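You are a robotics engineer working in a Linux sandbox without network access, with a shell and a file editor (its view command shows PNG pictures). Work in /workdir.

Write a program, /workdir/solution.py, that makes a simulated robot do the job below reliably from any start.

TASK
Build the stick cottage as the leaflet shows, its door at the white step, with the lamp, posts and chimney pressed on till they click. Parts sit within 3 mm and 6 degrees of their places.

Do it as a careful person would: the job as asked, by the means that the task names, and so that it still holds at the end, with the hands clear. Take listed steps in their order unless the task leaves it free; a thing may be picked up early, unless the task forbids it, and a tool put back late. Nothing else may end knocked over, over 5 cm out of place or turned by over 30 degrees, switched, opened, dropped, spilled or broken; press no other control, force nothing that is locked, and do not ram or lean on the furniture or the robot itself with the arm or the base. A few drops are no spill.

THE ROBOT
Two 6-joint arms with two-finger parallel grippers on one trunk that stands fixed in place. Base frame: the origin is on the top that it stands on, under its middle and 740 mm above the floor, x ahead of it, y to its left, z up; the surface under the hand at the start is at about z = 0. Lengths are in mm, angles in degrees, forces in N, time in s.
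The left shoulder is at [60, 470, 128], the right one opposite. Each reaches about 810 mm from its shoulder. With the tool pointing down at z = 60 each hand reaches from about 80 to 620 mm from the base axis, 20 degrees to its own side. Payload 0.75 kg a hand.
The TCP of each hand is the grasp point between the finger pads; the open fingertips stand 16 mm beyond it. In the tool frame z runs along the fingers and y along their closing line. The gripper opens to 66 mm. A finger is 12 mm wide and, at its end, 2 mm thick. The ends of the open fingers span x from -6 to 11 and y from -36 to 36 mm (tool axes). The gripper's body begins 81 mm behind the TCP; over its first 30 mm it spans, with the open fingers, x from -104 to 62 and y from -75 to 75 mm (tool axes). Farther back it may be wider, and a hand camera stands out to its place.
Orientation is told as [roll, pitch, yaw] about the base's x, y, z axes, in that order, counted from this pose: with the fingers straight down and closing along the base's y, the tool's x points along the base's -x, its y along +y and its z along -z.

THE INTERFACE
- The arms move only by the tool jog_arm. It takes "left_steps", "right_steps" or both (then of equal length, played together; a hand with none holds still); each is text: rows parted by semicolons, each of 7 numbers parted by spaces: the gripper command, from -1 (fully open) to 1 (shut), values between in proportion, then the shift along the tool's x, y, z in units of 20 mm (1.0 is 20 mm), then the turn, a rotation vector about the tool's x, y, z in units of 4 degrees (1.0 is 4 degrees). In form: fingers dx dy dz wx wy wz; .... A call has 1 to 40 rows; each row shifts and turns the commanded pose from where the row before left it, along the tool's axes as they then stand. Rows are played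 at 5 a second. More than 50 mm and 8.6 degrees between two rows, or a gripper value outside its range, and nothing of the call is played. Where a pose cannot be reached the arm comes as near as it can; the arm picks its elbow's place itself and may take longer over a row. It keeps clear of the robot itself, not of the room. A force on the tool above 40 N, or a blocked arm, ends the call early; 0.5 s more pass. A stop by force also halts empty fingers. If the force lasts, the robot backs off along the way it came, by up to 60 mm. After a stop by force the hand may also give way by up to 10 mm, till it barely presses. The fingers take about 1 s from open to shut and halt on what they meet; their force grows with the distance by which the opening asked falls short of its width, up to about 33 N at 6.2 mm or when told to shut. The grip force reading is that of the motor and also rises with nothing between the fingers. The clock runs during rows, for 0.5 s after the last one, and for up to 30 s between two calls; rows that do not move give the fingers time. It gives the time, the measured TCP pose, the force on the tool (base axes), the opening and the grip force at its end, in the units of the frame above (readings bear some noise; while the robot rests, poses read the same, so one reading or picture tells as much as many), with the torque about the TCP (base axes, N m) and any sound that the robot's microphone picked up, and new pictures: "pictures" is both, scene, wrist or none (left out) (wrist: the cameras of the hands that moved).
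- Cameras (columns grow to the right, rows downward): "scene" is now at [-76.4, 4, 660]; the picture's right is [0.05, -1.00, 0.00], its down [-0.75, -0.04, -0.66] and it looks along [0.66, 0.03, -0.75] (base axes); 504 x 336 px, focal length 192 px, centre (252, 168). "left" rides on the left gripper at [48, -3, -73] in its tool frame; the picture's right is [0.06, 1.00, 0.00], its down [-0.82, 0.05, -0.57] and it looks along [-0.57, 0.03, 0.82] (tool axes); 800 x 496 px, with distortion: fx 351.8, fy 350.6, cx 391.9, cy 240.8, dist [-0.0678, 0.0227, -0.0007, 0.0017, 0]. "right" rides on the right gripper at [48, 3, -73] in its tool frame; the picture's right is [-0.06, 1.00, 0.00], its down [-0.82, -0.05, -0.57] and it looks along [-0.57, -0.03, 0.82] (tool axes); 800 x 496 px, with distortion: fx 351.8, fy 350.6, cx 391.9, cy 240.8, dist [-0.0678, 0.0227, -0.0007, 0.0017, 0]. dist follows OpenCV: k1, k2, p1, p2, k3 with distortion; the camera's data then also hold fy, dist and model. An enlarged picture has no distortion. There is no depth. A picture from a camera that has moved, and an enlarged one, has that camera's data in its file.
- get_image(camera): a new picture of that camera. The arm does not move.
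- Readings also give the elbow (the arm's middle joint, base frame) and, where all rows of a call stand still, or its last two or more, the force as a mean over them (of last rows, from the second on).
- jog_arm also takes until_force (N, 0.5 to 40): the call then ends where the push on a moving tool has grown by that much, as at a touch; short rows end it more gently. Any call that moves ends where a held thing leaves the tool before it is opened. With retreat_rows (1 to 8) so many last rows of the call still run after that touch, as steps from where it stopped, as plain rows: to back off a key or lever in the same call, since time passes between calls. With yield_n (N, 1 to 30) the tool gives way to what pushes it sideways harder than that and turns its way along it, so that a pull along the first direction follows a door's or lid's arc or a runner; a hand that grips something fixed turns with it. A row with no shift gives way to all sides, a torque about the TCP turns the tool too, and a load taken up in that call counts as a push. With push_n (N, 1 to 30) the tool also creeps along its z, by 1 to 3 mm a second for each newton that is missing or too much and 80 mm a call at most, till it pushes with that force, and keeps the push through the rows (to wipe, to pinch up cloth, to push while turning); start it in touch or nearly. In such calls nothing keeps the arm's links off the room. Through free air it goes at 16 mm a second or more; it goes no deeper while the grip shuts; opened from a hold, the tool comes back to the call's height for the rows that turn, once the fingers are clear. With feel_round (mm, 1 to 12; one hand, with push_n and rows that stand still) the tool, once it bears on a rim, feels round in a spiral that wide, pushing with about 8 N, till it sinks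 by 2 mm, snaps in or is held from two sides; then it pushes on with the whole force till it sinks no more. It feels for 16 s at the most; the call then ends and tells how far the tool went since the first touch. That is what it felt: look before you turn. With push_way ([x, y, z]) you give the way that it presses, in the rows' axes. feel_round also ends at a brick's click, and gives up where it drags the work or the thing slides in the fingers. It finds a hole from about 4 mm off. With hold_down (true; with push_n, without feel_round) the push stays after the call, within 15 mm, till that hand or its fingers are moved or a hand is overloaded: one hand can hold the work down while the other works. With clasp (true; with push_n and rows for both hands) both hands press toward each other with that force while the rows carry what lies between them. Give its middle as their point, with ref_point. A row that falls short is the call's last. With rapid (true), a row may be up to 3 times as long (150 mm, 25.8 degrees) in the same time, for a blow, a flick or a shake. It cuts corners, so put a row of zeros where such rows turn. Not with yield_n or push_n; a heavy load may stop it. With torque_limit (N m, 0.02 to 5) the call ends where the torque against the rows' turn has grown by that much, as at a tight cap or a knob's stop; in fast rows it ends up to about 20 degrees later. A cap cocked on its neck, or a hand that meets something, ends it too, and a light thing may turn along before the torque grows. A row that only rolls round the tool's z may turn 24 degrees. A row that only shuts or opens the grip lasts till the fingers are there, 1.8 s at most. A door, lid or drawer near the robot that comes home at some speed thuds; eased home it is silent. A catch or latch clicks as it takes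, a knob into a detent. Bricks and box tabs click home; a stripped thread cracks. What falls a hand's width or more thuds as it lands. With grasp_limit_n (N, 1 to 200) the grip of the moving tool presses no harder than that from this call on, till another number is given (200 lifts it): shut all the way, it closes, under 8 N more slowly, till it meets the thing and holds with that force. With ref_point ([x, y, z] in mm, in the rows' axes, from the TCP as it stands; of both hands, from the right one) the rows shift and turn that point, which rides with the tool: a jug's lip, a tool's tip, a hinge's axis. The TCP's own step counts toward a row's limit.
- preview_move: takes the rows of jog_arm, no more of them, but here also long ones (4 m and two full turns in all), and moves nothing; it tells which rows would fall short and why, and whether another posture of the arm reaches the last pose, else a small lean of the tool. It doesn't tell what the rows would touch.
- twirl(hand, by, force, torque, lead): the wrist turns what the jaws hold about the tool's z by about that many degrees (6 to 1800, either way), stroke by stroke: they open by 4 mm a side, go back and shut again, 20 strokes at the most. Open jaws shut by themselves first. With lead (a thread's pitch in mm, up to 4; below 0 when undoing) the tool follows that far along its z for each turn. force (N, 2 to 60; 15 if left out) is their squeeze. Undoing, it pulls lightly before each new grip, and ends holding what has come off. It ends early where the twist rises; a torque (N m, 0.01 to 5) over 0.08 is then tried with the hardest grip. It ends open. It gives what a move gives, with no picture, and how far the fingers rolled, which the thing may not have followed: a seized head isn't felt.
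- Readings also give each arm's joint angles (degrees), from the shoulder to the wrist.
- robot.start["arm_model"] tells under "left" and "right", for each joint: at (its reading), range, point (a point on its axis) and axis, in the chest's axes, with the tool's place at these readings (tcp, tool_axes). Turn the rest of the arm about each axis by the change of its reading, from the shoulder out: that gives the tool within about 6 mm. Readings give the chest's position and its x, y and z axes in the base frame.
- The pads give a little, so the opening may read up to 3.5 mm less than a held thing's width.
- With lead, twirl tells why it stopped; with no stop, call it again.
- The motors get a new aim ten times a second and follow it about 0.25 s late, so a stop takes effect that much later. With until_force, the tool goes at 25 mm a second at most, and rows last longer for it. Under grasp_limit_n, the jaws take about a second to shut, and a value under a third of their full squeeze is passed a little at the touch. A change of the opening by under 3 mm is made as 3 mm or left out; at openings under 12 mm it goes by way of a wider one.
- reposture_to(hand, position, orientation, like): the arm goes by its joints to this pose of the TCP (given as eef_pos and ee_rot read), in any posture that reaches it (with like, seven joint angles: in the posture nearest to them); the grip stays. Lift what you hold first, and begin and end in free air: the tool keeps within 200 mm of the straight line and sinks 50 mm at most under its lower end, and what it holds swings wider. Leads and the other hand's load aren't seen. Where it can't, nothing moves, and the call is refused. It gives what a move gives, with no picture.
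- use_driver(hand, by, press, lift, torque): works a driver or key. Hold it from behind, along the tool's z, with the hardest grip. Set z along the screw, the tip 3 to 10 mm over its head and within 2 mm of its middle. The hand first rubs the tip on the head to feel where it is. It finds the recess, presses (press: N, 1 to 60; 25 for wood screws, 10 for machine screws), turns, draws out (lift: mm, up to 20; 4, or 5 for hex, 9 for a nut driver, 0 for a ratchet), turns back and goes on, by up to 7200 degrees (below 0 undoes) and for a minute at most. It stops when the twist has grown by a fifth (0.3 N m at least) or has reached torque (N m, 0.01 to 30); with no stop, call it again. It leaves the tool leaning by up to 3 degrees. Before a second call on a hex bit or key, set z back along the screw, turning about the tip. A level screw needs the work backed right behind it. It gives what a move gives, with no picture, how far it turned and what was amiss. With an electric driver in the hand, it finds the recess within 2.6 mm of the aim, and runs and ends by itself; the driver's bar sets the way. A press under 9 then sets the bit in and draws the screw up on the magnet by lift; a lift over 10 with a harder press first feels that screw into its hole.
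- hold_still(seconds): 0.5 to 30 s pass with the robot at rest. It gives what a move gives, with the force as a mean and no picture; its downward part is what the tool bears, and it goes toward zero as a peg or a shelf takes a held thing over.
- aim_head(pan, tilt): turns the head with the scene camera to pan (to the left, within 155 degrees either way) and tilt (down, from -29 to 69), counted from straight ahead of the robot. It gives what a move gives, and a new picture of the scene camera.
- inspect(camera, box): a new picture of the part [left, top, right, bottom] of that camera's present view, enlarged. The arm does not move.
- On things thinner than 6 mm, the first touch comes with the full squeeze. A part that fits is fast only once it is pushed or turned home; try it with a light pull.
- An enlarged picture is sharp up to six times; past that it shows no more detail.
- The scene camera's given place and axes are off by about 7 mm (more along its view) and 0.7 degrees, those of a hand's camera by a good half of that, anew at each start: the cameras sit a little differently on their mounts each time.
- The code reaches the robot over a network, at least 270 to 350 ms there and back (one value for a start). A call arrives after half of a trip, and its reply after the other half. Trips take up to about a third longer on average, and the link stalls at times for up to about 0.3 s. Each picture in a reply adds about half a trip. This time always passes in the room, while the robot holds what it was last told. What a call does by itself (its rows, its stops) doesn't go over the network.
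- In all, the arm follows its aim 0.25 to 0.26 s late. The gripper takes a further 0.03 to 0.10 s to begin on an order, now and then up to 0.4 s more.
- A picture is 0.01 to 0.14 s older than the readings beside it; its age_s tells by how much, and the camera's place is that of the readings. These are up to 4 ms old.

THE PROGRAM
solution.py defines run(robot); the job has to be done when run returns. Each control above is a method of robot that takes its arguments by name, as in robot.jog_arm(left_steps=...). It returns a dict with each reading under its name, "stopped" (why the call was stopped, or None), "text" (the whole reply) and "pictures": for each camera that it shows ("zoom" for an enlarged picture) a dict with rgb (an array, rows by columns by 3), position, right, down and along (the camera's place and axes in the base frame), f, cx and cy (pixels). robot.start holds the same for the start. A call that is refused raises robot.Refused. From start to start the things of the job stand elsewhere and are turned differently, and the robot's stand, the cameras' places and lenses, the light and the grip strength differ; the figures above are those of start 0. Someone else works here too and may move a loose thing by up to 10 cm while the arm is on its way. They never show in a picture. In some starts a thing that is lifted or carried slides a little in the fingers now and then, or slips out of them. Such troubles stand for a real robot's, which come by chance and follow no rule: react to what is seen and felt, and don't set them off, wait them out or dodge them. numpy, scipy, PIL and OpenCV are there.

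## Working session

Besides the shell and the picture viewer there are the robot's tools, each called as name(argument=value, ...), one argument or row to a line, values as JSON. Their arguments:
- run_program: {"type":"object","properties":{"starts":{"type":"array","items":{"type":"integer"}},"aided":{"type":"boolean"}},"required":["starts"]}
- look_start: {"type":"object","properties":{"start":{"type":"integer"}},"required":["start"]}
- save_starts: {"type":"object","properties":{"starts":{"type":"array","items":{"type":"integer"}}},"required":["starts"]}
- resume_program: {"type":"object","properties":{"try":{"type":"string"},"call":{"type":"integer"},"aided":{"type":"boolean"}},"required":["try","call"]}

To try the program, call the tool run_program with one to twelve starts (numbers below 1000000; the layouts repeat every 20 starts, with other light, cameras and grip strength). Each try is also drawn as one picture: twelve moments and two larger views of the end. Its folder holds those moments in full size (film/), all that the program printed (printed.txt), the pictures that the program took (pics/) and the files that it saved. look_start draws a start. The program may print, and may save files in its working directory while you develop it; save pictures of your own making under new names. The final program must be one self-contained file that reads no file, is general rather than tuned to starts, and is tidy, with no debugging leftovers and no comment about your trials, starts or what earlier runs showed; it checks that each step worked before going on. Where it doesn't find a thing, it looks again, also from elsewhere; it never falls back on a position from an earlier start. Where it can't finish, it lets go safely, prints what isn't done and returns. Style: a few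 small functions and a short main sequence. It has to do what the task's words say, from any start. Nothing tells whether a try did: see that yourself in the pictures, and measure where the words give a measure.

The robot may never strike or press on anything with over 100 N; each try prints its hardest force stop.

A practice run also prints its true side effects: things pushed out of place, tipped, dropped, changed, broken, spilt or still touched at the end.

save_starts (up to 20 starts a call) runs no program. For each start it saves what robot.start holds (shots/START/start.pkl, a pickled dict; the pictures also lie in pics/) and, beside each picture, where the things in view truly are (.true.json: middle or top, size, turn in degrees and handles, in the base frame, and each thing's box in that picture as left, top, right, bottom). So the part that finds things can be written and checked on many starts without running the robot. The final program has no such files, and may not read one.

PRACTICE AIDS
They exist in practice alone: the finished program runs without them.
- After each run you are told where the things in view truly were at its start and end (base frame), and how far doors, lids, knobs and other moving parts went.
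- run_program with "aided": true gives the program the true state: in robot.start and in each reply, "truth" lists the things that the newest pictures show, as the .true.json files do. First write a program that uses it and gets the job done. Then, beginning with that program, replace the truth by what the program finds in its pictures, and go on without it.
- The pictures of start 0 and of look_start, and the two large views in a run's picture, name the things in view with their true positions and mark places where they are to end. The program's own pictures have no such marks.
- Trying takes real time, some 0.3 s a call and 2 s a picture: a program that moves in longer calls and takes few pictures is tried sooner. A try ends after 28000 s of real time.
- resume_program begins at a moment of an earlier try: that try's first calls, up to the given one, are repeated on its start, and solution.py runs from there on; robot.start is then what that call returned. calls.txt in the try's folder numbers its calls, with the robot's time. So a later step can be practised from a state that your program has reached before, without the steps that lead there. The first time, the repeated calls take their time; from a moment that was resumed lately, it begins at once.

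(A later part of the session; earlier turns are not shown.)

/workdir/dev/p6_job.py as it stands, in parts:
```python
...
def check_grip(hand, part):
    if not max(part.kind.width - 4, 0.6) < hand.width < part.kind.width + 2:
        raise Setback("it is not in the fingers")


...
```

run_program(
  starts=[6024,6029,6030,6035,6037,6028],
)

```text
start 6024: the program ran to its end; ended at 789 s after 400 calls; force stops 0; side effects: none; picture: runs/072_start6024/film.png
truly, at the start (base frame, mm): cottage plot middle [364.0, 80.0, 29.0], turned -90.0 degrees; plain wall middle [426.0, 385.0, 54.0], turned 0.0 degrees; window wall middle [309.0, 325.0, 54.0], turned 0.0 degrees; window wall middle [426.0, -235.0, 54.0], turned 0.0 degrees; door wall middle [309.0, -235.0, 54.0], turned 0.0 degrees; cottage roof middle [409.0, -115.0, 50.0], turned -90.0 degrees; battery puck lamp middle [274.0, -70.0, 32.0], turned -90.0 degrees; grooved post middle [319.0, 205.0, 59.0], turned -90.0 degrees; grooved post middle [409.0, 205.0, 59.0], turned -90.0 degrees; grooved post middle [319.0, 260.0, 59.0], turned -90.0 degrees; grooved post middle [409.0, 260.0, 59.0], turned -90.0 degrees; chimney stack middle [274.0, -155.0, 34.0], turned -90.0 degrees; blue craft board middle [364.0, 80.0, 16.0], turned -90.0 degrees; stick cottage leaflet middle [638.0, -18.0, 133.0], turned -88.0 degrees
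truly, at the end (base frame, mm): cottage plot middle [362.0, 82.0, 29.0], turned -90.0 degrees; plain wall middle [407.0, 82.0, 68.0], turned 91.0 degrees; window wall middle [362.0, 126.0, 68.0], turned 1.0 degrees; window wall middle [363.0, 36.0, 68.0], turned 1.0 degrees; door wall middle [318.0, 81.0, 68.0], turned 90.0 degrees; cottage roof middle [362.0, 82.0, 125.0], turned -90.0 degrees; battery puck lamp middle [362.0, 82.0, 46.0], turned -96.0 degrees; grooved post middle [318.0, 36.0, 63.0], turned -90.0 degrees; grooved post middle [408.0, 37.0, 63.0], turned -90.0 degrees; grooved post middle [317.0, 126.0, 63.0], turned -90.0 degrees; grooved post middle [407.0, 127.0, 63.0], turned -90.0 degrees; chimney stack middle [362.0, 51.0, 160.0], turned -90.0 degrees; blue craft board middle [364.0, 80.0, 16.0], turned -90.0 degrees; stick cottage leaflet middle [638.0, -18.0, 133.0], turned -88.0 degrees
   0.16  0.08  0.51]
   by reading [-0.78 -0.19 -1.02  0.04 -0.08  0.27]
     plot plot [-0.94  1.42  0.31] 1 0.69
     held change [ 0.07  2.01 -5.77  2.42 -0.06 -0.06] 0.78 5
   by sight   [-0.85 -2.11  4.83 -2.36 -0.02  0.39]
   by reading [ 0.42 -0.85 -0.46 -0.3   0.28  0.37]
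     plot plot [-0.96  1.44  0.32] 1 0.78
     held change [-0.09 -0.22  0.3   0.01  0.02  0.04] 0.8 5
   by sight   [ 0.5  -0.54 -0.78 -0.3   0.26  0.34]
  in [-1.21  0.6   2.54  0.29 -0.18 -0.45]
     plot plot [-0.95  1.51  0.37] 1 0.77
     held change [ 0.13 -0.01  0.05  0.04 -0.04 -0.04] 0.79 1
  in by sight [-1.05  0.51  2.62  0.33 -0.23 -0.54]
  down [-1.05  0.51  2.62  0.33 -0.23 -0.54]
     plot plot [-1.2   1.43  0.3 ] 1 0.82
  FINAL roof [-0.95 -0.33  0.13  0.07 -0.11 -0.09] 0.85
===== chimney lean 30  t 716.5
  seen [ 0.03 -0.79 -0.16 -0.06  0.02  5.06] 0.93 0.0
  seen [ 0.27 -0.12 -0.13 -0.    0.04  0.1 ] 0.96 0.0
  at grasp [ 1.06 -0.57  0.79  0.12  0.13 -0.15]
  held [ 1.18  0.05  2.37  0.2  -0.23 -0.49] w 18.4
     plot roof [-2.18  1.11  0.19] 1 0.79
     held change [-0.49 -0.15  0.65 -0.41 -0.52 -0.52] 0.82 5
   by sight   [-3.25  3.2  -7.62 -0.16  0.16  0.65]
   by reading [ 0.93 -1.05 -1.15 -0.05  0.17  0.07]
   by reading [-0.21  0.02 -0.14  0.05 -0.01  0.18]
     plot roof [-2.1   1.05  0.25] 1 0.81
     held change [-0.16  0.11  0.08  0.04  0.22  0.69] 0.85 5
   by sight   [ 0.07  0.09 -0.24  0.27 -0.06 -0.45]
  in [-1.   -0.3   4.61 -0.29  0.03  0.69]
     plot roof [-2.41  0.71  0.08] 1 0.77
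     held change [-0.06 -0.12  0.12 -0.02 -0.09 -0.53] 0.8 1
  in by sight [-0.44 -0.01  4.78 -0.2   0.    0.33]
  down [-0.44 -0.01  4.78 -0.2   0.    0.33]
  press 5 [-0.32 -0.97  2.02 -0.51 -0.01  0.52]
     plot plot [-1.31  1.18  0.18] 1 0.76
     plot roof [-2.31  0.19  0.01] 1 0.78
  ROOF OFF [-1.   -0.98 -0.17] chimney [-1.48 -1.4   1.97 -0.52 -0.01  0.41]
    nudge [-1.48 -1.4   0.41]
    nudge [-0.09  0.51  0.13]
     plot plot [-1.28  1.28  0.23] 1 0.76
     plot roof [-1.78  1.23  0.54] 1 0.81
  ROOF NOW [-0.49 -0.04  0.31] chimney [-0.13  0.41  4.2  -0.02 -0.36  0.08] plot [-1.28  1.28  0.23]
      !! 774.1 None ['heard: snap'] w 18.4
  press 15 [-0.52  0.65  1.73 -0.41  0.01  0.17]
     plot roof [-1.58  1.25  0.45] 1 0.83
  FINAL chimney [ 0.16  0.01  0.36 -0.09 -0.46 -0.43] 0.85
     plot plot [-1.26  1.29  0.26] 1 0.77
     plot roof [-1.65  1.08  0.47] 1 0.78
  ROOF END [-0.39 -0.21  0.21] plot [-1.26  1.29  0.26] leans [-0.   0.5]
CLICKS 6 t 788.6

start 6029: the program ran to its end; ended at 877 s after 421 calls; force stops 0; side effects: none; picture: runs/072_start6029/film.png
truly, at the start (base frame, mm): cottage plot middle [314.0, 80.0, 29.0], turned -90.0 degrees; plain wall middle [376.0, 385.0, 54.0], turned 0.0 degrees; window wall middle [259.0, 325.0, 54.0], turned 0.0 degrees; window wall middle [376.0, -235.0, 54.0], turned 0.0 degrees; door wall middle [259.0, -235.0, 54.0], turned 0.0 degrees; cottage roof middle [359.0, -115.0, 50.0], turned -90.0 degrees; battery puck lamp middle [224.0, -70.0, 32.0], turned -90.0 degrees; grooved post middle [269.0, 205.0, 59.0], turned -90.0 degrees; grooved post middle [359.0, 205.0, 59.0], turned -90.0 degrees; grooved post middle [269.0, 260.0, 59.0], turned -90.0 degrees; grooved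 post middle [359.0, 260.0, 59.0], turned -90.0 degrees; chimney stack middle [224.0, -155.0, 34.0], turned -90.0 degrees; blue craft board middle [314.0, 80.0, 16.0], turned -90.0 degrees; stick cottage leaflet middle [589.0, 80.0, 133.0], turned -90.0 degrees
truly, at the end (base frame, mm): cottage plot middle [313.0, 81.0, 29.0], turned -90.0 degrees; plain wall middle [358.0, 82.0, 68.0], turned 90.0 degrees; window wall middle [313.0, 126.0, 68.0], turned 0.0 degrees; window wall middle [312.0, 36.0, 68.0], turned 0.0 degrees; door wall middle [267.0, 82.0, 68.0], turned 90.0 degrees; cottage roof middle [312.0, 82.0, 125.0], turned -90.0 degrees; battery puck lamp middle [313.0, 81.0, 46.0], turned -91.0 degrees; grooved post middle [267.0, 37.0, 63.0], turned -89.0 degrees; grooved post middle [357.0, 36.0, 63.0], turned -91.0 degrees; grooved post middle [268.0, 127.0, 63.0], turned -89.0 degrees; grooved post middle [358.0, 126.0, 63.0], turned -91.0 degrees; chimney stack middle [312.0, 51.0, 160.0], turned -90.0 degrees; blue craft board middle [314.0, 80.0, 16.0], turned -90.0 degrees; stick cottage leaflet middle [589.0, 80.0, 133.0], turned -90.0 degrees
  0.    0.07] 0.8 5
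   by sight   [ 0.19  0.79  0.17  0.49 -0.14  0.28]
   by reading [ 0.46 -0.19  1.07  0.59 -0.05  0.02]
     plot plot [-1.59  0.56 -0.25] 1 0.81
     held change [-0.03  0.   -0.07 -0.04 -0.01 -0.01] 0.81 5
   by sight   [ 0.43 -0.16  1.15  0.64 -0.04  0.06]
  in [-1.35  1.61  3.52 -0.23  0.04  0.09]
     plot plot [-1.56  0.67 -0.13] 1 0.8
     held change [ 0.03 -0.11  0.12  0.02  0.02 -0.01] 0.81 1
  in by sight [-1.34  1.31  3.67 -0.22  0.06 -0.04]
  down [-1.34  1.31  3.67 -0.22  0.06 -0.04]
     plot plot [-1.54  0.69 -0.13] 1 0.82
  FINAL roof [-1.22  1.23  0.28  0.01 -0.   -0.28] 0.82
===== chimney lean 20  t 786.1
  seen [ 0.11 -0.02 -0.27 -0.03 -0.02  0.48] 0.89 0.0
  seen [ 0.05 -0.   -0.01  0.09  0.45  0.17] 0.89 0.0
  at grasp [ 0.13 -0.16  0.03  0.32 -0.61  0.03]
  held [ 1.04 -0.46  1.73 -0.74 -0.08  0.04] w 18.4
     plot roof [-2.68  2.11 -0.35] 1 0.75
     held change [-0.26  0.13  0.68  0.11 -0.63 -0.2 ] 0.84 5
   by sight   [-1.27  3.11 -8.57  0.01 -0.38 -0.25]
   by reading [ 0.04 -0.97  1.21 -0.06 -0.2   0.37]
   by reading [ 0.19 -0.63  0.52 -0.16 -0.1   0.31]
     plot roof [-2.62  2.1  -0.31] 1 0.72
     held change [-0.13  0.15  0.12  0.17  0.13  0.45] 0.83 5
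   by sight   [ 0.52 -0.46  0.45 -0.02 -0.29 -0.1 ]
  in [-1.34 -0.13  8.13  0.23  0.01  0.45]
  STIRRED [-0.05  0.33  7.93 -0.19  0.2  -0.26]
  STIRRED [-0.21 -0.18  2.05 -0.18  0.21 -0.1 ]
     plot roof [-2.33  2.42 -0.26] 1 0.71
     held change [-0.08 -0.14  0.07 -0.12  0.17 -0.33] 0.82 1
  in by sight [-0.39 -0.55  2.08 -0.35  0.08 -0.47]
  down [-0.39 -0.55  2.08 -0.35  0.08 -0.47]
  press 5 [ 0.14  0.55  1.35  0.04 -0.11 -0.56]
     plot plot [-1.55  0.99 -0.28] 1 0.83
     plot roof [-2.32  2.64 -0.3 ] 1 0.73
  ROOF OFF [-0.77  1.64 -0.01] chimney [-0.63  1.95  1.38  0.05 -0.12 -0.54]
    nudge [-0.63  1.95 -0.54]
    nudge [-1.15  0.44 -0.22]
    nudge [-0.64  0.94 -0.07]
    nudge [-0.42 -1.32  0.21]
     plot plot [-1.48  1.   -0.25] 1 0.83
     plot roof [-1.74  1.2   0.02] 1 0.71
  ROOF NOW [-0.26  0.2   0.26] chimney [ 0.03  0.51  2.24 -0.24 -0.68  0.01] plot [-1.48  1.   -0.25]
      !! 861.3 None ['heard: snap'] w 18.2
  press 15 [ 0.1   1.16  0.14 -0.14 -0.59 -0.07]
     plot roof [-1.57  1.97  0.08] 1 0.75
  FINAL chimney [-0.04  0.02  0.39 -0.04 -0.6  -0.49] 0.87
     plot plot [-1.46  1.07 -0.26] 1 0.83
     plot roof [-1.63  1.57  0.07] 1 0.69
  ROOF END [-0.17  0.5   0.32] plot [-1.46  1.07 -0.26] leans [0.   0.33]
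CLICKS 6 t 876.1

start 6030: the program ran to its end; ended at 724 s after 366 calls; force stops 0; side effects: none; picture: runs/072_start6030/film.png
truly, at the start (base frame, mm): cottage plot middle [314.0, -20.0, 29.0], turned -90.0 degrees; plain wall middle [376.0, 285.0, 54.0], turned 0.0 degrees; window wall middle [259.0, 225.0, 54.0], turned 0.0 degrees; window wall middle [376.0, -335.0, 54.0], turned 0.0 degrees; door wall middle [259.0, -335.0, 54.0], turned 0.0 degrees; cottage roof middle [359.0, -215.0, 50.0], turned -90.0 degrees; battery puck lamp middle [224.0, -170.0, 32.0], turned -90.0 degrees; grooved post middle [269.0, 105.0, 59.0], turned -90.0 degrees; grooved post middle [359.0, 105.0, 59.0], turned -90.0 degrees; grooved post middle [269.0, 160.0, 59.0], turned -90.0 degrees; grooved post middle [359.0, 160.0, 59.0], turned -90.0 degrees; chimney stack middle [224.0, -255.0, 34.0], turned -90.0 degrees; blue craft board middle [314.0, -20.0, 16.0], turned -90.0 degrees; stick cottage leaflet middle [595.0, -9.0, 133.0], turned -92.0 degrees
truly, at the end (base frame, mm): cottage plot middle [311.0, -13.0, 29.0], turned -89.0 degrees; plain wall middle [356.0, -12.0, 68.0], turned -88.0 degrees; window wall middle [310.0, 32.0, 68.0], turned 1.0 degrees; window wall middle [312.0, -58.0, 68.0], turned 2.0 degrees; door wall middle [266.0, -14.0, 68.0], turned 92.0 degrees; cottage roof middle [311.0, -13.0, 125.0], turned -89.0 degrees; battery puck lamp middle [311.0, -13.0, 46.0], turned -89.0 degrees; grooved post middle [267.0, -59.0, 63.0], turned -88.0 degrees; grooved post middle [357.0, -57.0, 63.0], turned -90.0 degrees; grooved post middle [265.0, 31.0, 63.0], turned -88.0 degrees; grooved post middle [355.0, 33.0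, 63.0], turned -89.0 degrees; chimney stack middle [311.0, -44.0, 160.0], turned -88.0 degrees; blue craft board middle [314.0, -20.0, 16.0], turned -90.0 degrees; stick cottage leaflet middle [595.0, -9.0, 133.0], turned -92.0 degrees
t   [  0.19   2.01 -11.98   0.14  -0.05   0.12]
   by reading [-1.28 -0.72  2.04  0.26  0.37  0.09]
   by reading [ 0.34 -0.82  0.69  0.44  0.26  0.12]
   by reading [ 0.21  0.16 -0.18  0.05  0.18  0.08]
     plot plot [-2.9   6.34  1.12] 1 0.8
     held change [-0.24 -0.14 -0.15 -0.01  0.2  -0.06] 0.77 5
   by sight   [ 0.41  0.22  0.02  0.07 -0.01 -0.04]
  in [-0.49  0.55  2.78 -0.07  0.    0.03]
     plot plot [-2.88  6.33  1.11] 1 0.78
     held change [ 0.06 -0.12  0.03  0.01 -0.03  0.01] 0.74 1
  in by sight [-0.48  0.41  2.77 -0.05 -0.03  0.05]
  down [-0.48  0.41  2.77 -0.05 -0.03  0.05]
     plot plot [-2.79  6.48  1.3 ] 1 0.82
  FINAL roof [-0.53  0.27  0.42  0.12 -0.13 -0.06] 0.83
===== chimney lean 0  t 645.6
  seen [ 0.27  0.1  -0.18  0.14 -0.45  0.07] 0.87 0.0
  seen [-0.26  0.12 -0.25 -0.24  0.26 -0.1 ] 0.83 0.0
  at grasp [ 0.74 -1.18 -0.24  0.2   0.03 -0.28]
  held [-0.06  0.76  0.15 -0.13  0.23  0.22] w 18.1
     plot roof [-3.28  6.77  1.28] 1 0.7
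     held change [ 0.14 -0.3   0.99  0.38 -0.07 -1.07] 0.85 5
   by sight   [ -1.74   1.68 -12.69  -0.2   -0.21   1.58]
   by reading [ 0.23 -1.38  1.57 -0.23  0.15 -0.17]
   by reading [-1.26  1.14  1.29  0.18  0.13 -0.15]
   by reading [ 0.23 -0.47  1.69  0.17  0.14 -0.05]
     plot roof [-3.26  6.81  1.3 ] 1 0.69
     held change [-0.14 -0.    0.2   0.12  0.31 -0.02] 0.78 5
   by sight   [ 0.38 -0.4   1.45  0.05 -0.17 -0.02]
  in [-0.94  0.29  7.9   0.34 -0.05  0.09]
  STIRRED [-0.21 -0.64  3.65 -0.46  0.08  0.08]
     plot roof [-3.53  6.54  1.37] 1 0.64
     held change [ 0.06  0.08 -0.03  0.08 -0.03 -0.12] 0.76 1
  in by sight [ 0.09 -0.23  3.6  -0.37  0.06 -0.12]
  down [ 0.09 -0.23  3.6  -0.37  0.06 -0.12]
  press 5 [ 0.23  0.06  1.89 -0.37  0.16 -0.11]
     plot plot [-2.79  6.67  1.33] 1 0.74
     plot roof [-3.43  6.61  1.45] 1 0.66
  ROOF OFF [-0.64 -0.05  0.11] chimney [-0.46 -0.1   1.87 -0.38  0.15 -0.08]
    nudge [-0.46 -0.1  -0.08]
     plot plot [-2.8   6.65  1.32] 1 0.76
     plot roof [-3.43  6.58  1.42] 1 0.65
  ROOF NOW [-0.63 -0.05  0.1 ] chimney [-0.44 -0.07  1.9  -0.38  0.15 -0.07] plot [-2.8   6.65  1.32]
      !! 708.7 None ['heard: snap'] w 17.8
  press 15 [-0.44  0.33  0.64 -0.58  0.15 -0.08]
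     plot roof [-3.19  6.9   1.5 ] 1 0.72
  FINAL chimney [-0.14 -0.07  0.66 -0.04  0.05  0.05] 0.82
     plot plot [-2.76  6.56  1.25] 1 0.77
     plot roof [-3.21  6.7   1.49] 1 0.69
  ROOF END [-0.45  0.15  0.24] plot [-2.76  6.56  1.25] leans [ 0.   -0.02]
CLICKS 6 t 723.7

start 6035: the program ran to its end; ended at 697 s after 370 calls; force stops 0; side effects: none; picture: runs/072_start6035/film.png
truly, at the start (base frame, mm): cottage plot middle [214.0, -20.0, 29.0], turned -90.0 degrees; plain wall middle [276.0, 285.0, 54.0], turned 0.0 degrees; window wall middle [159.0, 225.0, 54.0], turned 0.0 degrees; window wall middle [276.0, -335.0, 54.0], turned 0.0 degrees; door wall middle [159.0, -335.0, 54.0], turned 0.0 degrees; cottage roof middle [259.0, -215.0, 50.0], turned -90.0 degrees; battery puck lamp middle [124.0, -170.0, 32.0], turned -90.0 degrees; grooved post middle [169.0, 105.0, 59.0], turned -90.0 degrees; grooved post middle [259.0, 105.0, 59.0], turned -90.0 degrees; grooved post middle [169.0, 160.0, 59.0], turned -90.0 degrees; grooved post middle [259.0, 160.0, 59.0], turned -90.0 degrees; chimney stack middle [124.0, -255.0, 34.0], turned -90.0 degrees; blue craft board middle [214.0, -20.0, 16.0], turned -90.0 degrees; stick cottage leaflet middle [490.0, -65.0, 133.0], turned -92.0 degrees
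truly, at the end (base frame, mm): cottage plot middle [211.0, -10.0, 29.0], turned -89.0 degrees; plain wall middle [256.0, -8.0, 68.0], turned -89.0 degrees; window wall middle [211.0, 35.0, 68.0], turned 1.0 degrees; window wall middle [212.0, -54.0, 68.0], turned 1.0 degrees; door wall middle [166.0, -10.0, 68.0], turned 92.0 degrees; cottage roof middle [211.0, -9.0, 125.0], turned -88.0 degrees; battery puck lamp middle [211.0, -10.0, 46.0], turned -89.0 degrees; grooved post middle [167.0, -56.0, 63.0], turned -88.0 degrees; grooved post middle [257.0, -54.0, 63.0], turned -88.0 degrees; grooved post middle [165.0, 34.0, 63.0], turned -87.0 degrees; grooved post middle [255.0, 36.0, 63.0], turned -90.0 degrees; chimney stack middle [212.0, -40.0, 160.0], turned -88.0 degrees; blue craft board middle [214.0, -20.0, 16.0], turned -90.0 degrees; stick cottage leaflet middle [490.0, -65.0, 133.0], turned -92.0 degrees
hange [ 0.12  0.09 -0.29 -0.04 -0.04 -0.02] 0.67 5
   by sight   [-0.11 -0.4   0.03 -0.08  0.31 -0.02]
  in [-1.13  0.48  0.42  0.08 -0.11  0.06]
     plot plot [-2.67 10.04  1.52] 1 0.77
     held change [ 0.06 -0.2   0.1  -0.   -0.02  0.05] 0.74 1
  in by sight [-1.08  0.11  0.49  0.08 -0.13 -0.01]
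  down [-1.08  0.11  0.49  0.08 -0.13 -0.01]
     plot plot [-2.69 10.09  1.57] 1 0.78
  FINAL roof [-1.01 -0.01  0.41  0.07 -0.19  0.01] 0.79
===== chimney lean 0  t 627.2
  seen [ 0.08  0.1  -0.11  0.08 -0.24  0.37] 0.88 0.0
  seen [-0.02  0.03 -0.23 -0.02  0.12 -0.25] 0.85 0.0
  at grasp [ 0.17 -0.39 -0.28  0.11  0.25 -0.7 ]
  held [-0.2  -0.21  0.1   0.33  0.53  0.14] w 17.9
     plot roof [-3.7  10.13  1.68] 1 0.69
     held change [ 0.1  -0.38  1.1   0.25 -0.1  -0.59] 0.89 5
   by sight   [ -1.52   0.79 -12.01  -0.06   0.15   0.84]
   by reading [-0.37  0.    1.14  0.09 -0.16  0.08]
     plot roof [-3.71 10.14  1.64] 1 0.65
     held change [ 0.05  0.07 -0.1   0.03 -0.06  0.26] 0.88 5
   by sight   [-0.39 -0.03  1.21  0.06 -0.11 -0.21]
  in [0.17 0.39 4.47 0.05 0.11 0.22]
     plot roof [-3.67 10.14  1.69] 1 0.64
     held change [-0.04  0.02 -0.03 -0.02  0.11 -0.06] 0.82 1
  in by sight [0.09 0.46 4.4  0.02 0.22 0.1 ]
  down [0.09 0.46 4.4  0.02 0.22 0.1 ]
  press 5 [ 0.36 -0.24  3.25 -0.17  0.12  0.1 ]
     plot plot [-2.71 10.03  1.45] 1 0.79
     plot roof [-3.39  9.66  1.99] 1 0.61
  ROOF OFF [-0.68 -0.35  0.54] chimney [-0.44 -0.11  3.2  -0.18  0.12  0.34]
    nudge [-0.44 -0.11  0.34]
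     plot plot [-2.7   9.98  1.44] 1 0.79
     plot roof [-3.35  9.58  1.99] 1 0.61
  ROOF NOW [-0.66 -0.38  0.54] chimney [-0.43 -0.02  3.26 -0.17  0.11  0.35] plot [-2.7   9.98  1.44]
  press 15 [-0.05  0.58  1.76 -0.17  0.11  0.37]
     plot plot [-2.67 10.07  1.49] 1 0.78
     plot roof [-3.09 10.13  2.19] 1 0.61
  ROOF OFF [-0.42  0.07  0.69] chimney [-0.11  0.47  1.74 -0.19  0.11  0.31]
    nudge [-0.11  0.47  0.31]
     plot plot [-2.65 10.12  1.52] 1 0.77
     plot roof [-3.1  10.11  2.16] 3 0.6
  ROOF NOW [-0.45  0.01  0.64] chimney [-0.15  0.38  1.76 -0.19  0.11  0.28] plot [-2.65 10.12  1.52]
      !! 682.0 None ['heard: snap'] w 17.9
  press 18 [-0.36  0.73  0.67 -0.28  0.11  0.29]
     plot roof [-2.98 10.84  2.16] 1 0.71
  FINAL chimney [ 0.02  0.04  0.64 -0.06 -0.15 -0.32] 0.86
     plot plot [-2.7   9.9   1.37] 1 0.78
     plot roof [-2.95 10.6   2.16] 1 0.72
  ROOF END [-0.24  0.7   0.79] plot [-2.7   9.9   1.37] leans [ 0.01 -0.01]
CLICKS 6 t 696.2

start 6037: the program ran to its end; ended at 782 s after 396 calls; force stops 0; side effects: none; picture: runs/072_start6037/film.png
truly, at the start (base frame, mm): cottage plot middle [314.0, 30.0, 29.0], turned -90.0 degrees; plain wall middle [376.0, 335.0, 54.0], turned 0.0 degrees; window wall middle [259.0, 275.0, 54.0], turned 0.0 degrees; window wall middle [376.0, -285.0, 54.0], turned 0.0 degrees; door wall middle [259.0, -285.0, 54.0], turned 0.0 degrees; cottage roof middle [359.0, -165.0, 50.0], turned -90.0 degrees; battery puck lamp middle [224.0, -120.0, 32.0], turned -90.0 degrees; grooved post middle [269.0, 155.0, 59.0], turned -90.0 degrees; grooved post middle [359.0, 155.0, 59.0], turned -90.0 degrees; grooved post middle [269.0, 210.0, 59.0], turned -90.0 degrees; grooved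 post middle [359.0, 210.0, 59.0], turned -90.0 degrees; chimney stack middle [224.0, -205.0, 34.0], turned -90.0 degrees; blue craft board middle [314.0, 30.0, 16.0], turned -90.0 degrees; stick cottage leaflet middle [590.0, 9.0, 133.0], turned -87.0 degrees
truly, at the end (base frame, mm): cottage plot middle [312.0, 33.0, 29.0], turned -90.0 degrees; plain wall middle [357.0, 33.0, 68.0], turned 90.0 degrees; window wall middle [312.0, 78.0, 68.0], turned 0.0 degrees; window wall middle [312.0, -12.0, 68.0], turned 0.0 degrees; door wall middle [267.0, 33.0, 68.0], turned 90.0 degrees; cottage roof middle [312.0, 32.0, 125.0], turned -91.0 degrees; battery puck lamp middle [312.0, 33.0, 46.0], turned -90.0 degrees; grooved post middle [267.0, -12.0, 63.0], turned -90.0 degrees; grooved post middle [357.0, -12.0, 63.0], turned -90.0 degrees; grooved post middle [267.0, 78.0, 63.0], turned -90.0 degrees; grooved post middle [357.0, 78.0, 63.0], turned -91.0 degrees; chimney stack middle [312.0, 1.0, 160.0], turned -90.0 degrees; blue craft board middle [314.0, 30.0, 16.0], turned -90.0 degrees; stick cottage leaflet middle [590.0, 9.0, 133.0], turned -87.0 degrees
0.8
     held change [-0.19 -0.17 -0.03  0.03  0.07  0.1 ] 0.81 5
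   by sight   [ 0.11  0.83  0.96 -0.09 -0.5   0.41]
   by reading [ 0.8   0.34  0.92  0.1  -0.7   0.15]
   by reading [-0.07  0.55 -1.26  0.11 -0.51  0.39]
     plot plot [-1.79  2.4  -0.13] 1 0.79
     held change [ 0.12 -0.    0.01 -0.05 -0.02 -0.03] 0.79 5
   by sight   [-0.19  0.54 -1.29  0.17 -0.48  0.36]
  in [ 0.69 -0.05  0.87 -0.07  0.28 -0.07]
     plot plot [-1.73  2.45 -0.08] 1 0.83
     held change [-0.02 -0.02 -0.15  0.04 -0.03 -0.03] 0.8 1
  in by sight [ 0.59 -0.12  0.66 -0.05  0.25 -0.17]
  down [ 0.59 -0.12  0.66 -0.05  0.25 -0.17]
     plot plot [-1.7   2.44 -0.09] 1 0.83
  FINAL roof [ 0.61 -0.26  0.15  0.08 -0.07 -0.21] 0.84
===== chimney lean 10  t 707.1
  seen [ 0.03  0.04 -0.18  0.16 -0.11 -0.01] 0.94 0.0
  seen [ 0.02  0.16 -0.11 -0.21 -0.03  0.04] 0.87 0.0
  at grasp [-0.43 -1.05 -1.17  0.18  0.01  0.31]
  held [ 0.18 -0.46 -0.85 -0.23 -0.03 -0.4 ] w 19.2
     plot roof [-1.05  2.25 -0.31] 1 0.74
     held change [ 0.15 -0.3   0.58  0.23 -0.37 -0.58] 0.87 5
   by sight   [ -0.88   1.07 -10.     0.35   0.3    0.37]
   by reading [-0.18 -0.35  0.   -0.26  0.12  0.42]
     plot roof [-0.98  2.22 -0.27] 1 0.75
     held change [-0.19 -0.09 -0.02 -0.14  0.3   0.51] 0.87 5
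   by sight   [ 0.21 -0.17  0.06 -0.11 -0.2  -0.06]
  in [-0.99  0.77  7.84  0.31  0.19  0.32]
  STIRRED [ 1.06  0.89  4.22  0.2  -0.09 -0.14]
     plot roof [-0.4   2.46  0.04] 1 0.76
     held change [-0.   -0.35 -0.13 -0.95  0.1   0.1 ] 0.85 1
  in by sight [ 0.29  0.25  4.05 -0.76  0.02 -0.33]
  down [ 0.29  0.25  4.05 -0.76  0.02 -0.33]
  press 5 [ 0.15  1.    1.06 -0.66  0.11 -0.33]
     plot plot [-1.65  2.64 -0.12] 1 0.85
     plot roof [-0.28  3.25 -0.03] 1 0.76
  ROOF OFF [1.37 0.61 0.09] chimney [ 1.54  0.87  1.11 -0.65  0.11 -0.19]
    nudge [ 1.54  0.87 -0.19]
    nudge [0.65 0.9  0.03]
    nudge [ 0.27 -0.98  0.17]
    nudge [ 0.83  0.38 -0.16]
     plot plot [-1.68  2.65 -0.12] 1 0.85
     plot roof [-1.3   2.56 -0.37] 1 0.75
  ROOF NOW [ 0.38 -0.09 -0.24] chimney [-0.3   0.18  1.6  -0.64  0.59  0.11] plot [-1.68  2.65 -0.12]
      !! 766.2 None ['heard: snap'] w 19.2
  press 15 [-0.37 -0.49 -0.09 -0.93  0.7   0.13]
     plot roof [-1.64  1.91 -0.53] 1 0.76
  FINAL chimney [ 0.07  0.07  0.27  0.21 -0.15  0.1 ] 0.86
     plot plot [-1.69  2.62 -0.18] 1 0.84
     plot roof [-1.72  1.9  -0.56] 1 0.76
  ROOF END [-0.02 -0.72 -0.39] plot [-1.69  2.62 -0.18] leans [-0.02  0.18]
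CLICKS 6 t 781.6

start 6028: the program ran to its end; ended at 745 s after 383 calls; force stops 0; side effects: none; picture: runs/072_start6028/film.png
truly, at the start (base frame, mm): cottage plot middle [264.0, -20.0, 29.0], turned -90.0 degrees; plain wall middle [326.0, 285.0, 54.0], turned 0.0 degrees; window wall middle [209.0, 225.0, 54.0], turned 0.0 degrees; window wall middle [326.0, -335.0, 54.0], turned 0.0 degrees; door wall middle [209.0, -335.0, 54.0], turned 0.0 degrees; cottage roof middle [309.0, -215.0, 50.0], turned -90.0 degrees; battery puck lamp middle [174.0, -170.0, 32.0], turned -90.0 degrees; grooved post middle [219.0, 105.0, 59.0], turned -90.0 degrees; grooved post middle [309.0, 105.0, 59.0], turned -90.0 degrees; grooved post middle [219.0, 160.0, 59.0], turned -90.0 degrees; grooved post middle [309.0, 160.0, 59.0], turned -90.0 degrees; chimney stack middle [174.0, -255.0, 34.0], turned -90.0 degrees; blue craft board middle [264.0, -20.0, 16.0], turned -90.0 degrees; stick cottage leaflet middle [548.0, 2.0, 133.0], turned -89.0 degrees
truly, at the end (base frame, mm): cottage plot middle [262.0, -17.0, 29.0], turned -90.0 degrees; plain wall middle [307.0, -17.0, 68.0], turned -90.0 degrees; window wall middle [261.0, 28.0, 68.0], turned 0.0 degrees; window wall middle [262.0, -62.0, 68.0], turned 0.0 degrees; door wall middle [217.0, -18.0, 68.0], turned 91.0 degrees; cottage roof middle [262.0, -17.0, 125.0], turned -89.0 degrees; battery puck lamp middle [262.0, -17.0, 46.0], turned -91.0 degrees; grooved post middle [217.0, -62.0, 63.0], turned -88.0 degrees; grooved post middle [307.0, -62.0, 63.0], turned -89.0 degrees; grooved post middle [217.0, 28.0, 63.0], turned -89.0 degrees; grooved post middle [307.0, 28.0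, 63.0], turned -90.0 degrees; chimney stack middle [262.0, -48.0, 160.0], turned -89.0 degrees; blue craft board middle [264.0, -20.0, 16.0], turned -90.0 degrees; stick cottage leaflet middle [548.0, 2.0, 133.0], turned -89.0 degrees
4  0.07]
   by reading [-0.44  0.49  0.3   0.47  0.08  0.16]
     plot plot [-2.28  2.52  0.37] 1 0.79
     held change [-0.19 -0.1   0.05  0.06  0.11  0.01] 0.78 5
   by sight   [-0.05  0.63  0.29  0.39 -0.05  0.25]
  in [-0.02  0.23  4.14 -0.19  0.03 -0.18]
  STIRRED [-0.13 -0.05  0.72 -0.1  -0.06  0.16]
     plot plot [-2.3   2.42  0.3 ] 1 0.8
     held change [ 0.09 -0.08 -0.01 -0.04  0.01 -0.02] 0.77 1
  in by sight [-0.04 -0.07  0.68 -0.14 -0.04  0.21]
  down [-0.04 -0.07  0.68 -0.14 -0.04  0.21]
     plot plot [-2.35  2.45  0.26] 1 0.83
  FINAL roof [ 0.19  0.09 -0.04  0.08  0.    0.23] 0.81
===== chimney lean 0  t 672.8
  seen [ 0.17  0.12 -0.08  0.17 -0.17  0.01] 0.88 0.0
  seen [-0.01  0.05 -0.21 -0.13 -0.01  0.01] 0.89 0.0
  at grasp [ 0.4   0.09 -1.    0.04 -0.37 -0.07]
  held [-0.39  1.16 -0.31 -0.24  0.65 -0.23] w 18.1
     plot roof [-2.2   2.46  0.5 ] 1 0.76
     held change [ 0.15 -0.07  0.41  0.25 -0.08 -0.28] 0.84 5
   by sight   [ 1.04  0.38 -9.19  0.25 -0.32  0.92]
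   by reading [-0.71  0.24  0.29 -0.11 -0.19 -0.48]
     plot roof [-2.18  2.51  0.51] 1 0.74
     held change [-0.19  0.04 -0.09 -0.03  0.35  0.65] 0.78 5
   by sight   [-0.46  0.23  0.39 -0.08 -0.53 -1.1 ]
   by reading [-0.52 -0.79  1.63  0.1  -0.37 -0.09]
     plot roof [-2.14  2.56  0.5 ] 1 0.75
     held change [ 0.06 -0.15  0.1  -0.22 -0.18  0.07] 0.8 5
   by sight   [-0.44 -0.53  1.52  0.33 -0.2  -0.16]
  in [ 0.2   0.42  7.52 -0.03  0.08  0.11]
  STIRRED [-0.01  0.54  4.02 -0.03  0.08  0.15]
     plot roof [-2.16  2.75  0.49] 1 0.73
     held change [ 0.11 -0.1   0.24 -0.02 -0.05 -0.25] 0.77 1
  in by sight [ 0.14  0.16  4.3  -0.04  0.03 -0.08]
  down [ 0.14  0.16  4.3  -0.04  0.03 -0.08]
  press 5 [-0.48 -0.52  1.5  -0.52  0.25 -0.07]
     plot plot [-2.17  2.6   0.38] 1 0.77
     plot roof [-2.2   2.62  0.47] 1 0.73
  ROOF OFF [-0.02  0.02  0.09] chimney [-0.34 -0.27  1.48 -0.52  0.25  0.03]
    nudge [-0.34 -0.27  0.03]
     plot plot [-2.19  2.55  0.35] 1 0.78
     plot roof [-2.19  2.57  0.46] 1 0.73
  ROOF NOW [-0.    0.02  0.11] chimney [-0.24 -0.16  1.53 -0.5   0.25  0.07] plot [-2.19  2.55  0.35]
      !! 729.8 None ['heard: snap'] w 18.1
  press 15 [ 0.08  0.29  0.05 -0.6   0.36  0.07]
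     plot roof [-1.97  2.96  0.56] 1 0.77
  FINAL chimney [-0.03 -0.1   0.16 -0.26  0.01 -0.21] 0.86
     plot plot [-2.15  2.65  0.42] 1 0.77
     plot roof [-1.96  2.91  0.57] 1 0.77
  ROOF END [0.18 0.26 0.15] plot [-2.15  2.65  0.42] leans [ 0.01 -0.01]
CLICKS 6 t 744.2
```

```bash
cd /workdir; grep -a "Setback\|pop\|AGAIN\|refasten\|no clear\|no grid\|Stopped" runs/072_*/printed.txt | cut -c1-160; sed -i 's/if not max(part.kind.width - 4, 0.6) < hand.width < part.kind.width + 2:/if not max(part.kind.width - 4, 0.6) < hand.width < part.kind.width + 3:/' dev/p6_job.py; ./mkfinal; ./py /tmp/v/lint.py; sed -n '/^def plan/,$p' solution.py | sed -n '1,22p;165,300p'
```

```text
runs/072_start6024/printed.txt:Setback with the lamp: it is not where it was. Looking again.
runs/072_start6029/printed.txt:Setback with the roof: it is not where it was. Looking again.
1138 lines; longest 130
unused globals ['run']
never called run
never called __init__
never called __init__
never called __init__
never called __init__
never called __init__
never called __init__
never called __init__
attrs stored never read set()
[]
def plan(site, hand, part):
    """The most upright grasp with which the arm reaches the part and its place, and the place as it is then turned.
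    A part that stands too close by another thing is taken higher up."""
    kind = part.kind
    for (lift, room), lean in product([(0, 4), (0.75 * kind.reach, 0)], range(0, 60, 5)):
        found = []
        for grasp in (at(z=lift) @ kind.grasp(yaw, lean) for yaw in kind.yaws):
            start = part.pose @ grasp
            if hand.elbow_at(at(z=55) @ start) < 35 or site.gap(moved(start, gripper(kind.width + 20).points), hand, part) < room:
                continue
            for place in (part.place @ at(yaw=turn) for turn in kind.turns):
                end = part.base.pose @ place @ grasp
                elbow = hand.elbow_at(at(z=kind.depth + 16) @ end)
                if elbow >= 40 and site.gap(moved(end, gripper(kind.width + 12).points), hand, part) > 1:
                    found.append((norm(step(start, end)[3:]) / 90 + end[0, 0] + start[0, 0] / 2 - elbow / 30, grasp, place))
        if found:
            return min(found, key=lambda each: each[0])[1:]
    raise Trouble("the arm reaches it with no grasp")


def check_grip(hand, part):
    if not max(part.kind.width - 4, 0.6) < hand.width < part.kind.width + 3:
            return release(hand)
        hand.go(at(z=part.kind.depth + 16 - off_by(hand, part)[2]) @ hand.pose, pace=4)
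    raise Trouble("it does not go into its seat")


def confirm(site, hand, part):
    """Whether the part, now let go, sits at its place."""
    views = site.views(hand, moved(part.pose, [0, 0, 30]))
    site.track(part.base, views)
    pose, share = fit(part.shape, part.goal, [1.5, 1.5, 2, 1.5, 1.5, 2], views, site.around(part))
    miss = step(part.goal, pose)
    if part.kind.clicks or share > 0.4 and norm(miss[:3]) < 3.5 and norm(miss[3:]) < 5:
        part.pose = part.goal
        return True
    if share < 0.4:
        raise Setback("it is not seen at its place")
    part.pose = pose
    return False


def recover(site, hand, part):
    """After a setback: looks where the other loose parts stand by now. Then looks for the part's base if the part
    is still held, and else for the part."""
    try:
        check_grip(hand, part)
    except Setback:
        hand.load = None
        hand.grip(part.kind.width + 20)
    site.stand_by(hand)
    for other in site.todo:
        if other is not part and other.shape not in (POST, WALL):
            with suppress(Trouble):
                site.find(site.hands[other.hand], other)
    site.stand_by(hand.other)
    if not hand.load:
        return site.find(hand, part)
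    site.stand_by(hand)
    try:
        site.track(part.base, site.views(hand, part.base.pose[:3, 3]))
    except Setback:
        site.find(hand, site.plot)


def build_in(site, part):
    hand = site.hands[part.hand]
    site.stand_by(hand.other)
    for _ in range(5):
        try:
            if not hand.load:
                take(site, hand, part)
            put(site, hand, part)
            if confirm(site, hand, part):
                return site.add(part)
        except Setback as setback:
            print(f"Setback with the {part.name}: {setback}. Looking again.")
            recover(site, hand, part)
    raise Trouble("it could not be put in place")


def press_post(site, hand, post, force):
    """Presses on the top of a post with an edge of the shut fingertips, as upright as the arm reaches it."""
    def elbow(tips):
        return hand.elbow_at(at(z=25) @ post.goal @ tips)

    for lean in (15, 30, 45, 55):
        tips = max((at(z=POST.corners[:, 2].max(), yaw=yaw) @ twist([0, 0, 0, 0, -lean, 0]) @ DOWN @ at(-5)
                    for yaw in range(0, 360, 30)), key=elbow)
        if elbow(tips) > 40:
            break
    hand.grip(0)
    site.travel(hand, at(z=25) @ post.goal @ tips)
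    site.track(site.plot, site.views(hand, post.goal[:3, 3]))
    descend(hand, post.goal @ tips, 10)
    hand.press(force, (5, 0, 0))
    hand.go(at(z=25) @ hand.pose, pace=6)


def refasten(site, last):
    """A post has popped loose: presses the posts down, those near the last part first, till no click is missing.
    If the roof is on, the other hand lifts it off meanwhile."""
    hand, covered = site.hands["left"], site.roof not in site.todo
    if covered:
        site.todo.insert(0, site.roof)
        take(site, hand.other, site.roof)
    site.stand_by(hand.other)
    for force, post in product((15, 24), sorted(site.posts, key=lambda post: norm(step(last.goal, post.goal)[:2]))):
        if site.clicks < site.due and post not in site.todo:
            with suppress(Trouble):
                press_post(site, hand, post, force)
    if covered:
        build_in(site, site.roof)


def clear_away(site, hand):
    """Sets what the hand still holds down where it came from, and parks the hand."""
    if hand.load:
        goal = hand.load.home @ inv(hand.load.held)
        site.travel(hand, at(z=30) @ goal)
        descend(hand, goal, 18)
        release(hand)
    site.stand_by(hand)


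def run(robot):
    site = Site(robot)
    try:
        site.survey()
        for part in list(site.todo):
            build_in(site, part)
            if site.clicks < site.due:
                refasten(site, part)
    except (Trouble, robot.Refused) as trouble:
        print(f"Stopped at the {site.todo[0].name}: {trouble}. Not built in:", ", ".join(part.name for part in site.todo))
    if site.clicks < site.due:
        print(f"Only {site.clicks} of the {site.due} parts that were pressed on are heard to hold.")
    for hand in site.hands.values():
        with suppress(Trouble, robot.Refused):
            clear_away(site, hand)
```

```bash
cd /workdir && mkdir -p dev_bak_0240 && cp dev/p?_*.py dev/hooks.py dev_bak_0240/ && cp solution.py dev_bak_0240/final.py && grep -n "dbg\|pickle\|open(" solution.py; grep -n "print(" solution.py; md5sum solution.py
```

```text
1074:            print(f"Setback with the {part.name}: {setback}. Looking again.")
1132:        print(f"Stopped at the {site.todo[0].name}: {trouble}. Not built in:", ", ".join(part.name for part in site.todo))
1134:        print(f"Only {site.clicks} of the {site.due} parts that were pressed on are heard to hold.")
6fef7fd34fb720dacb47837c09bff699  solution.py
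```

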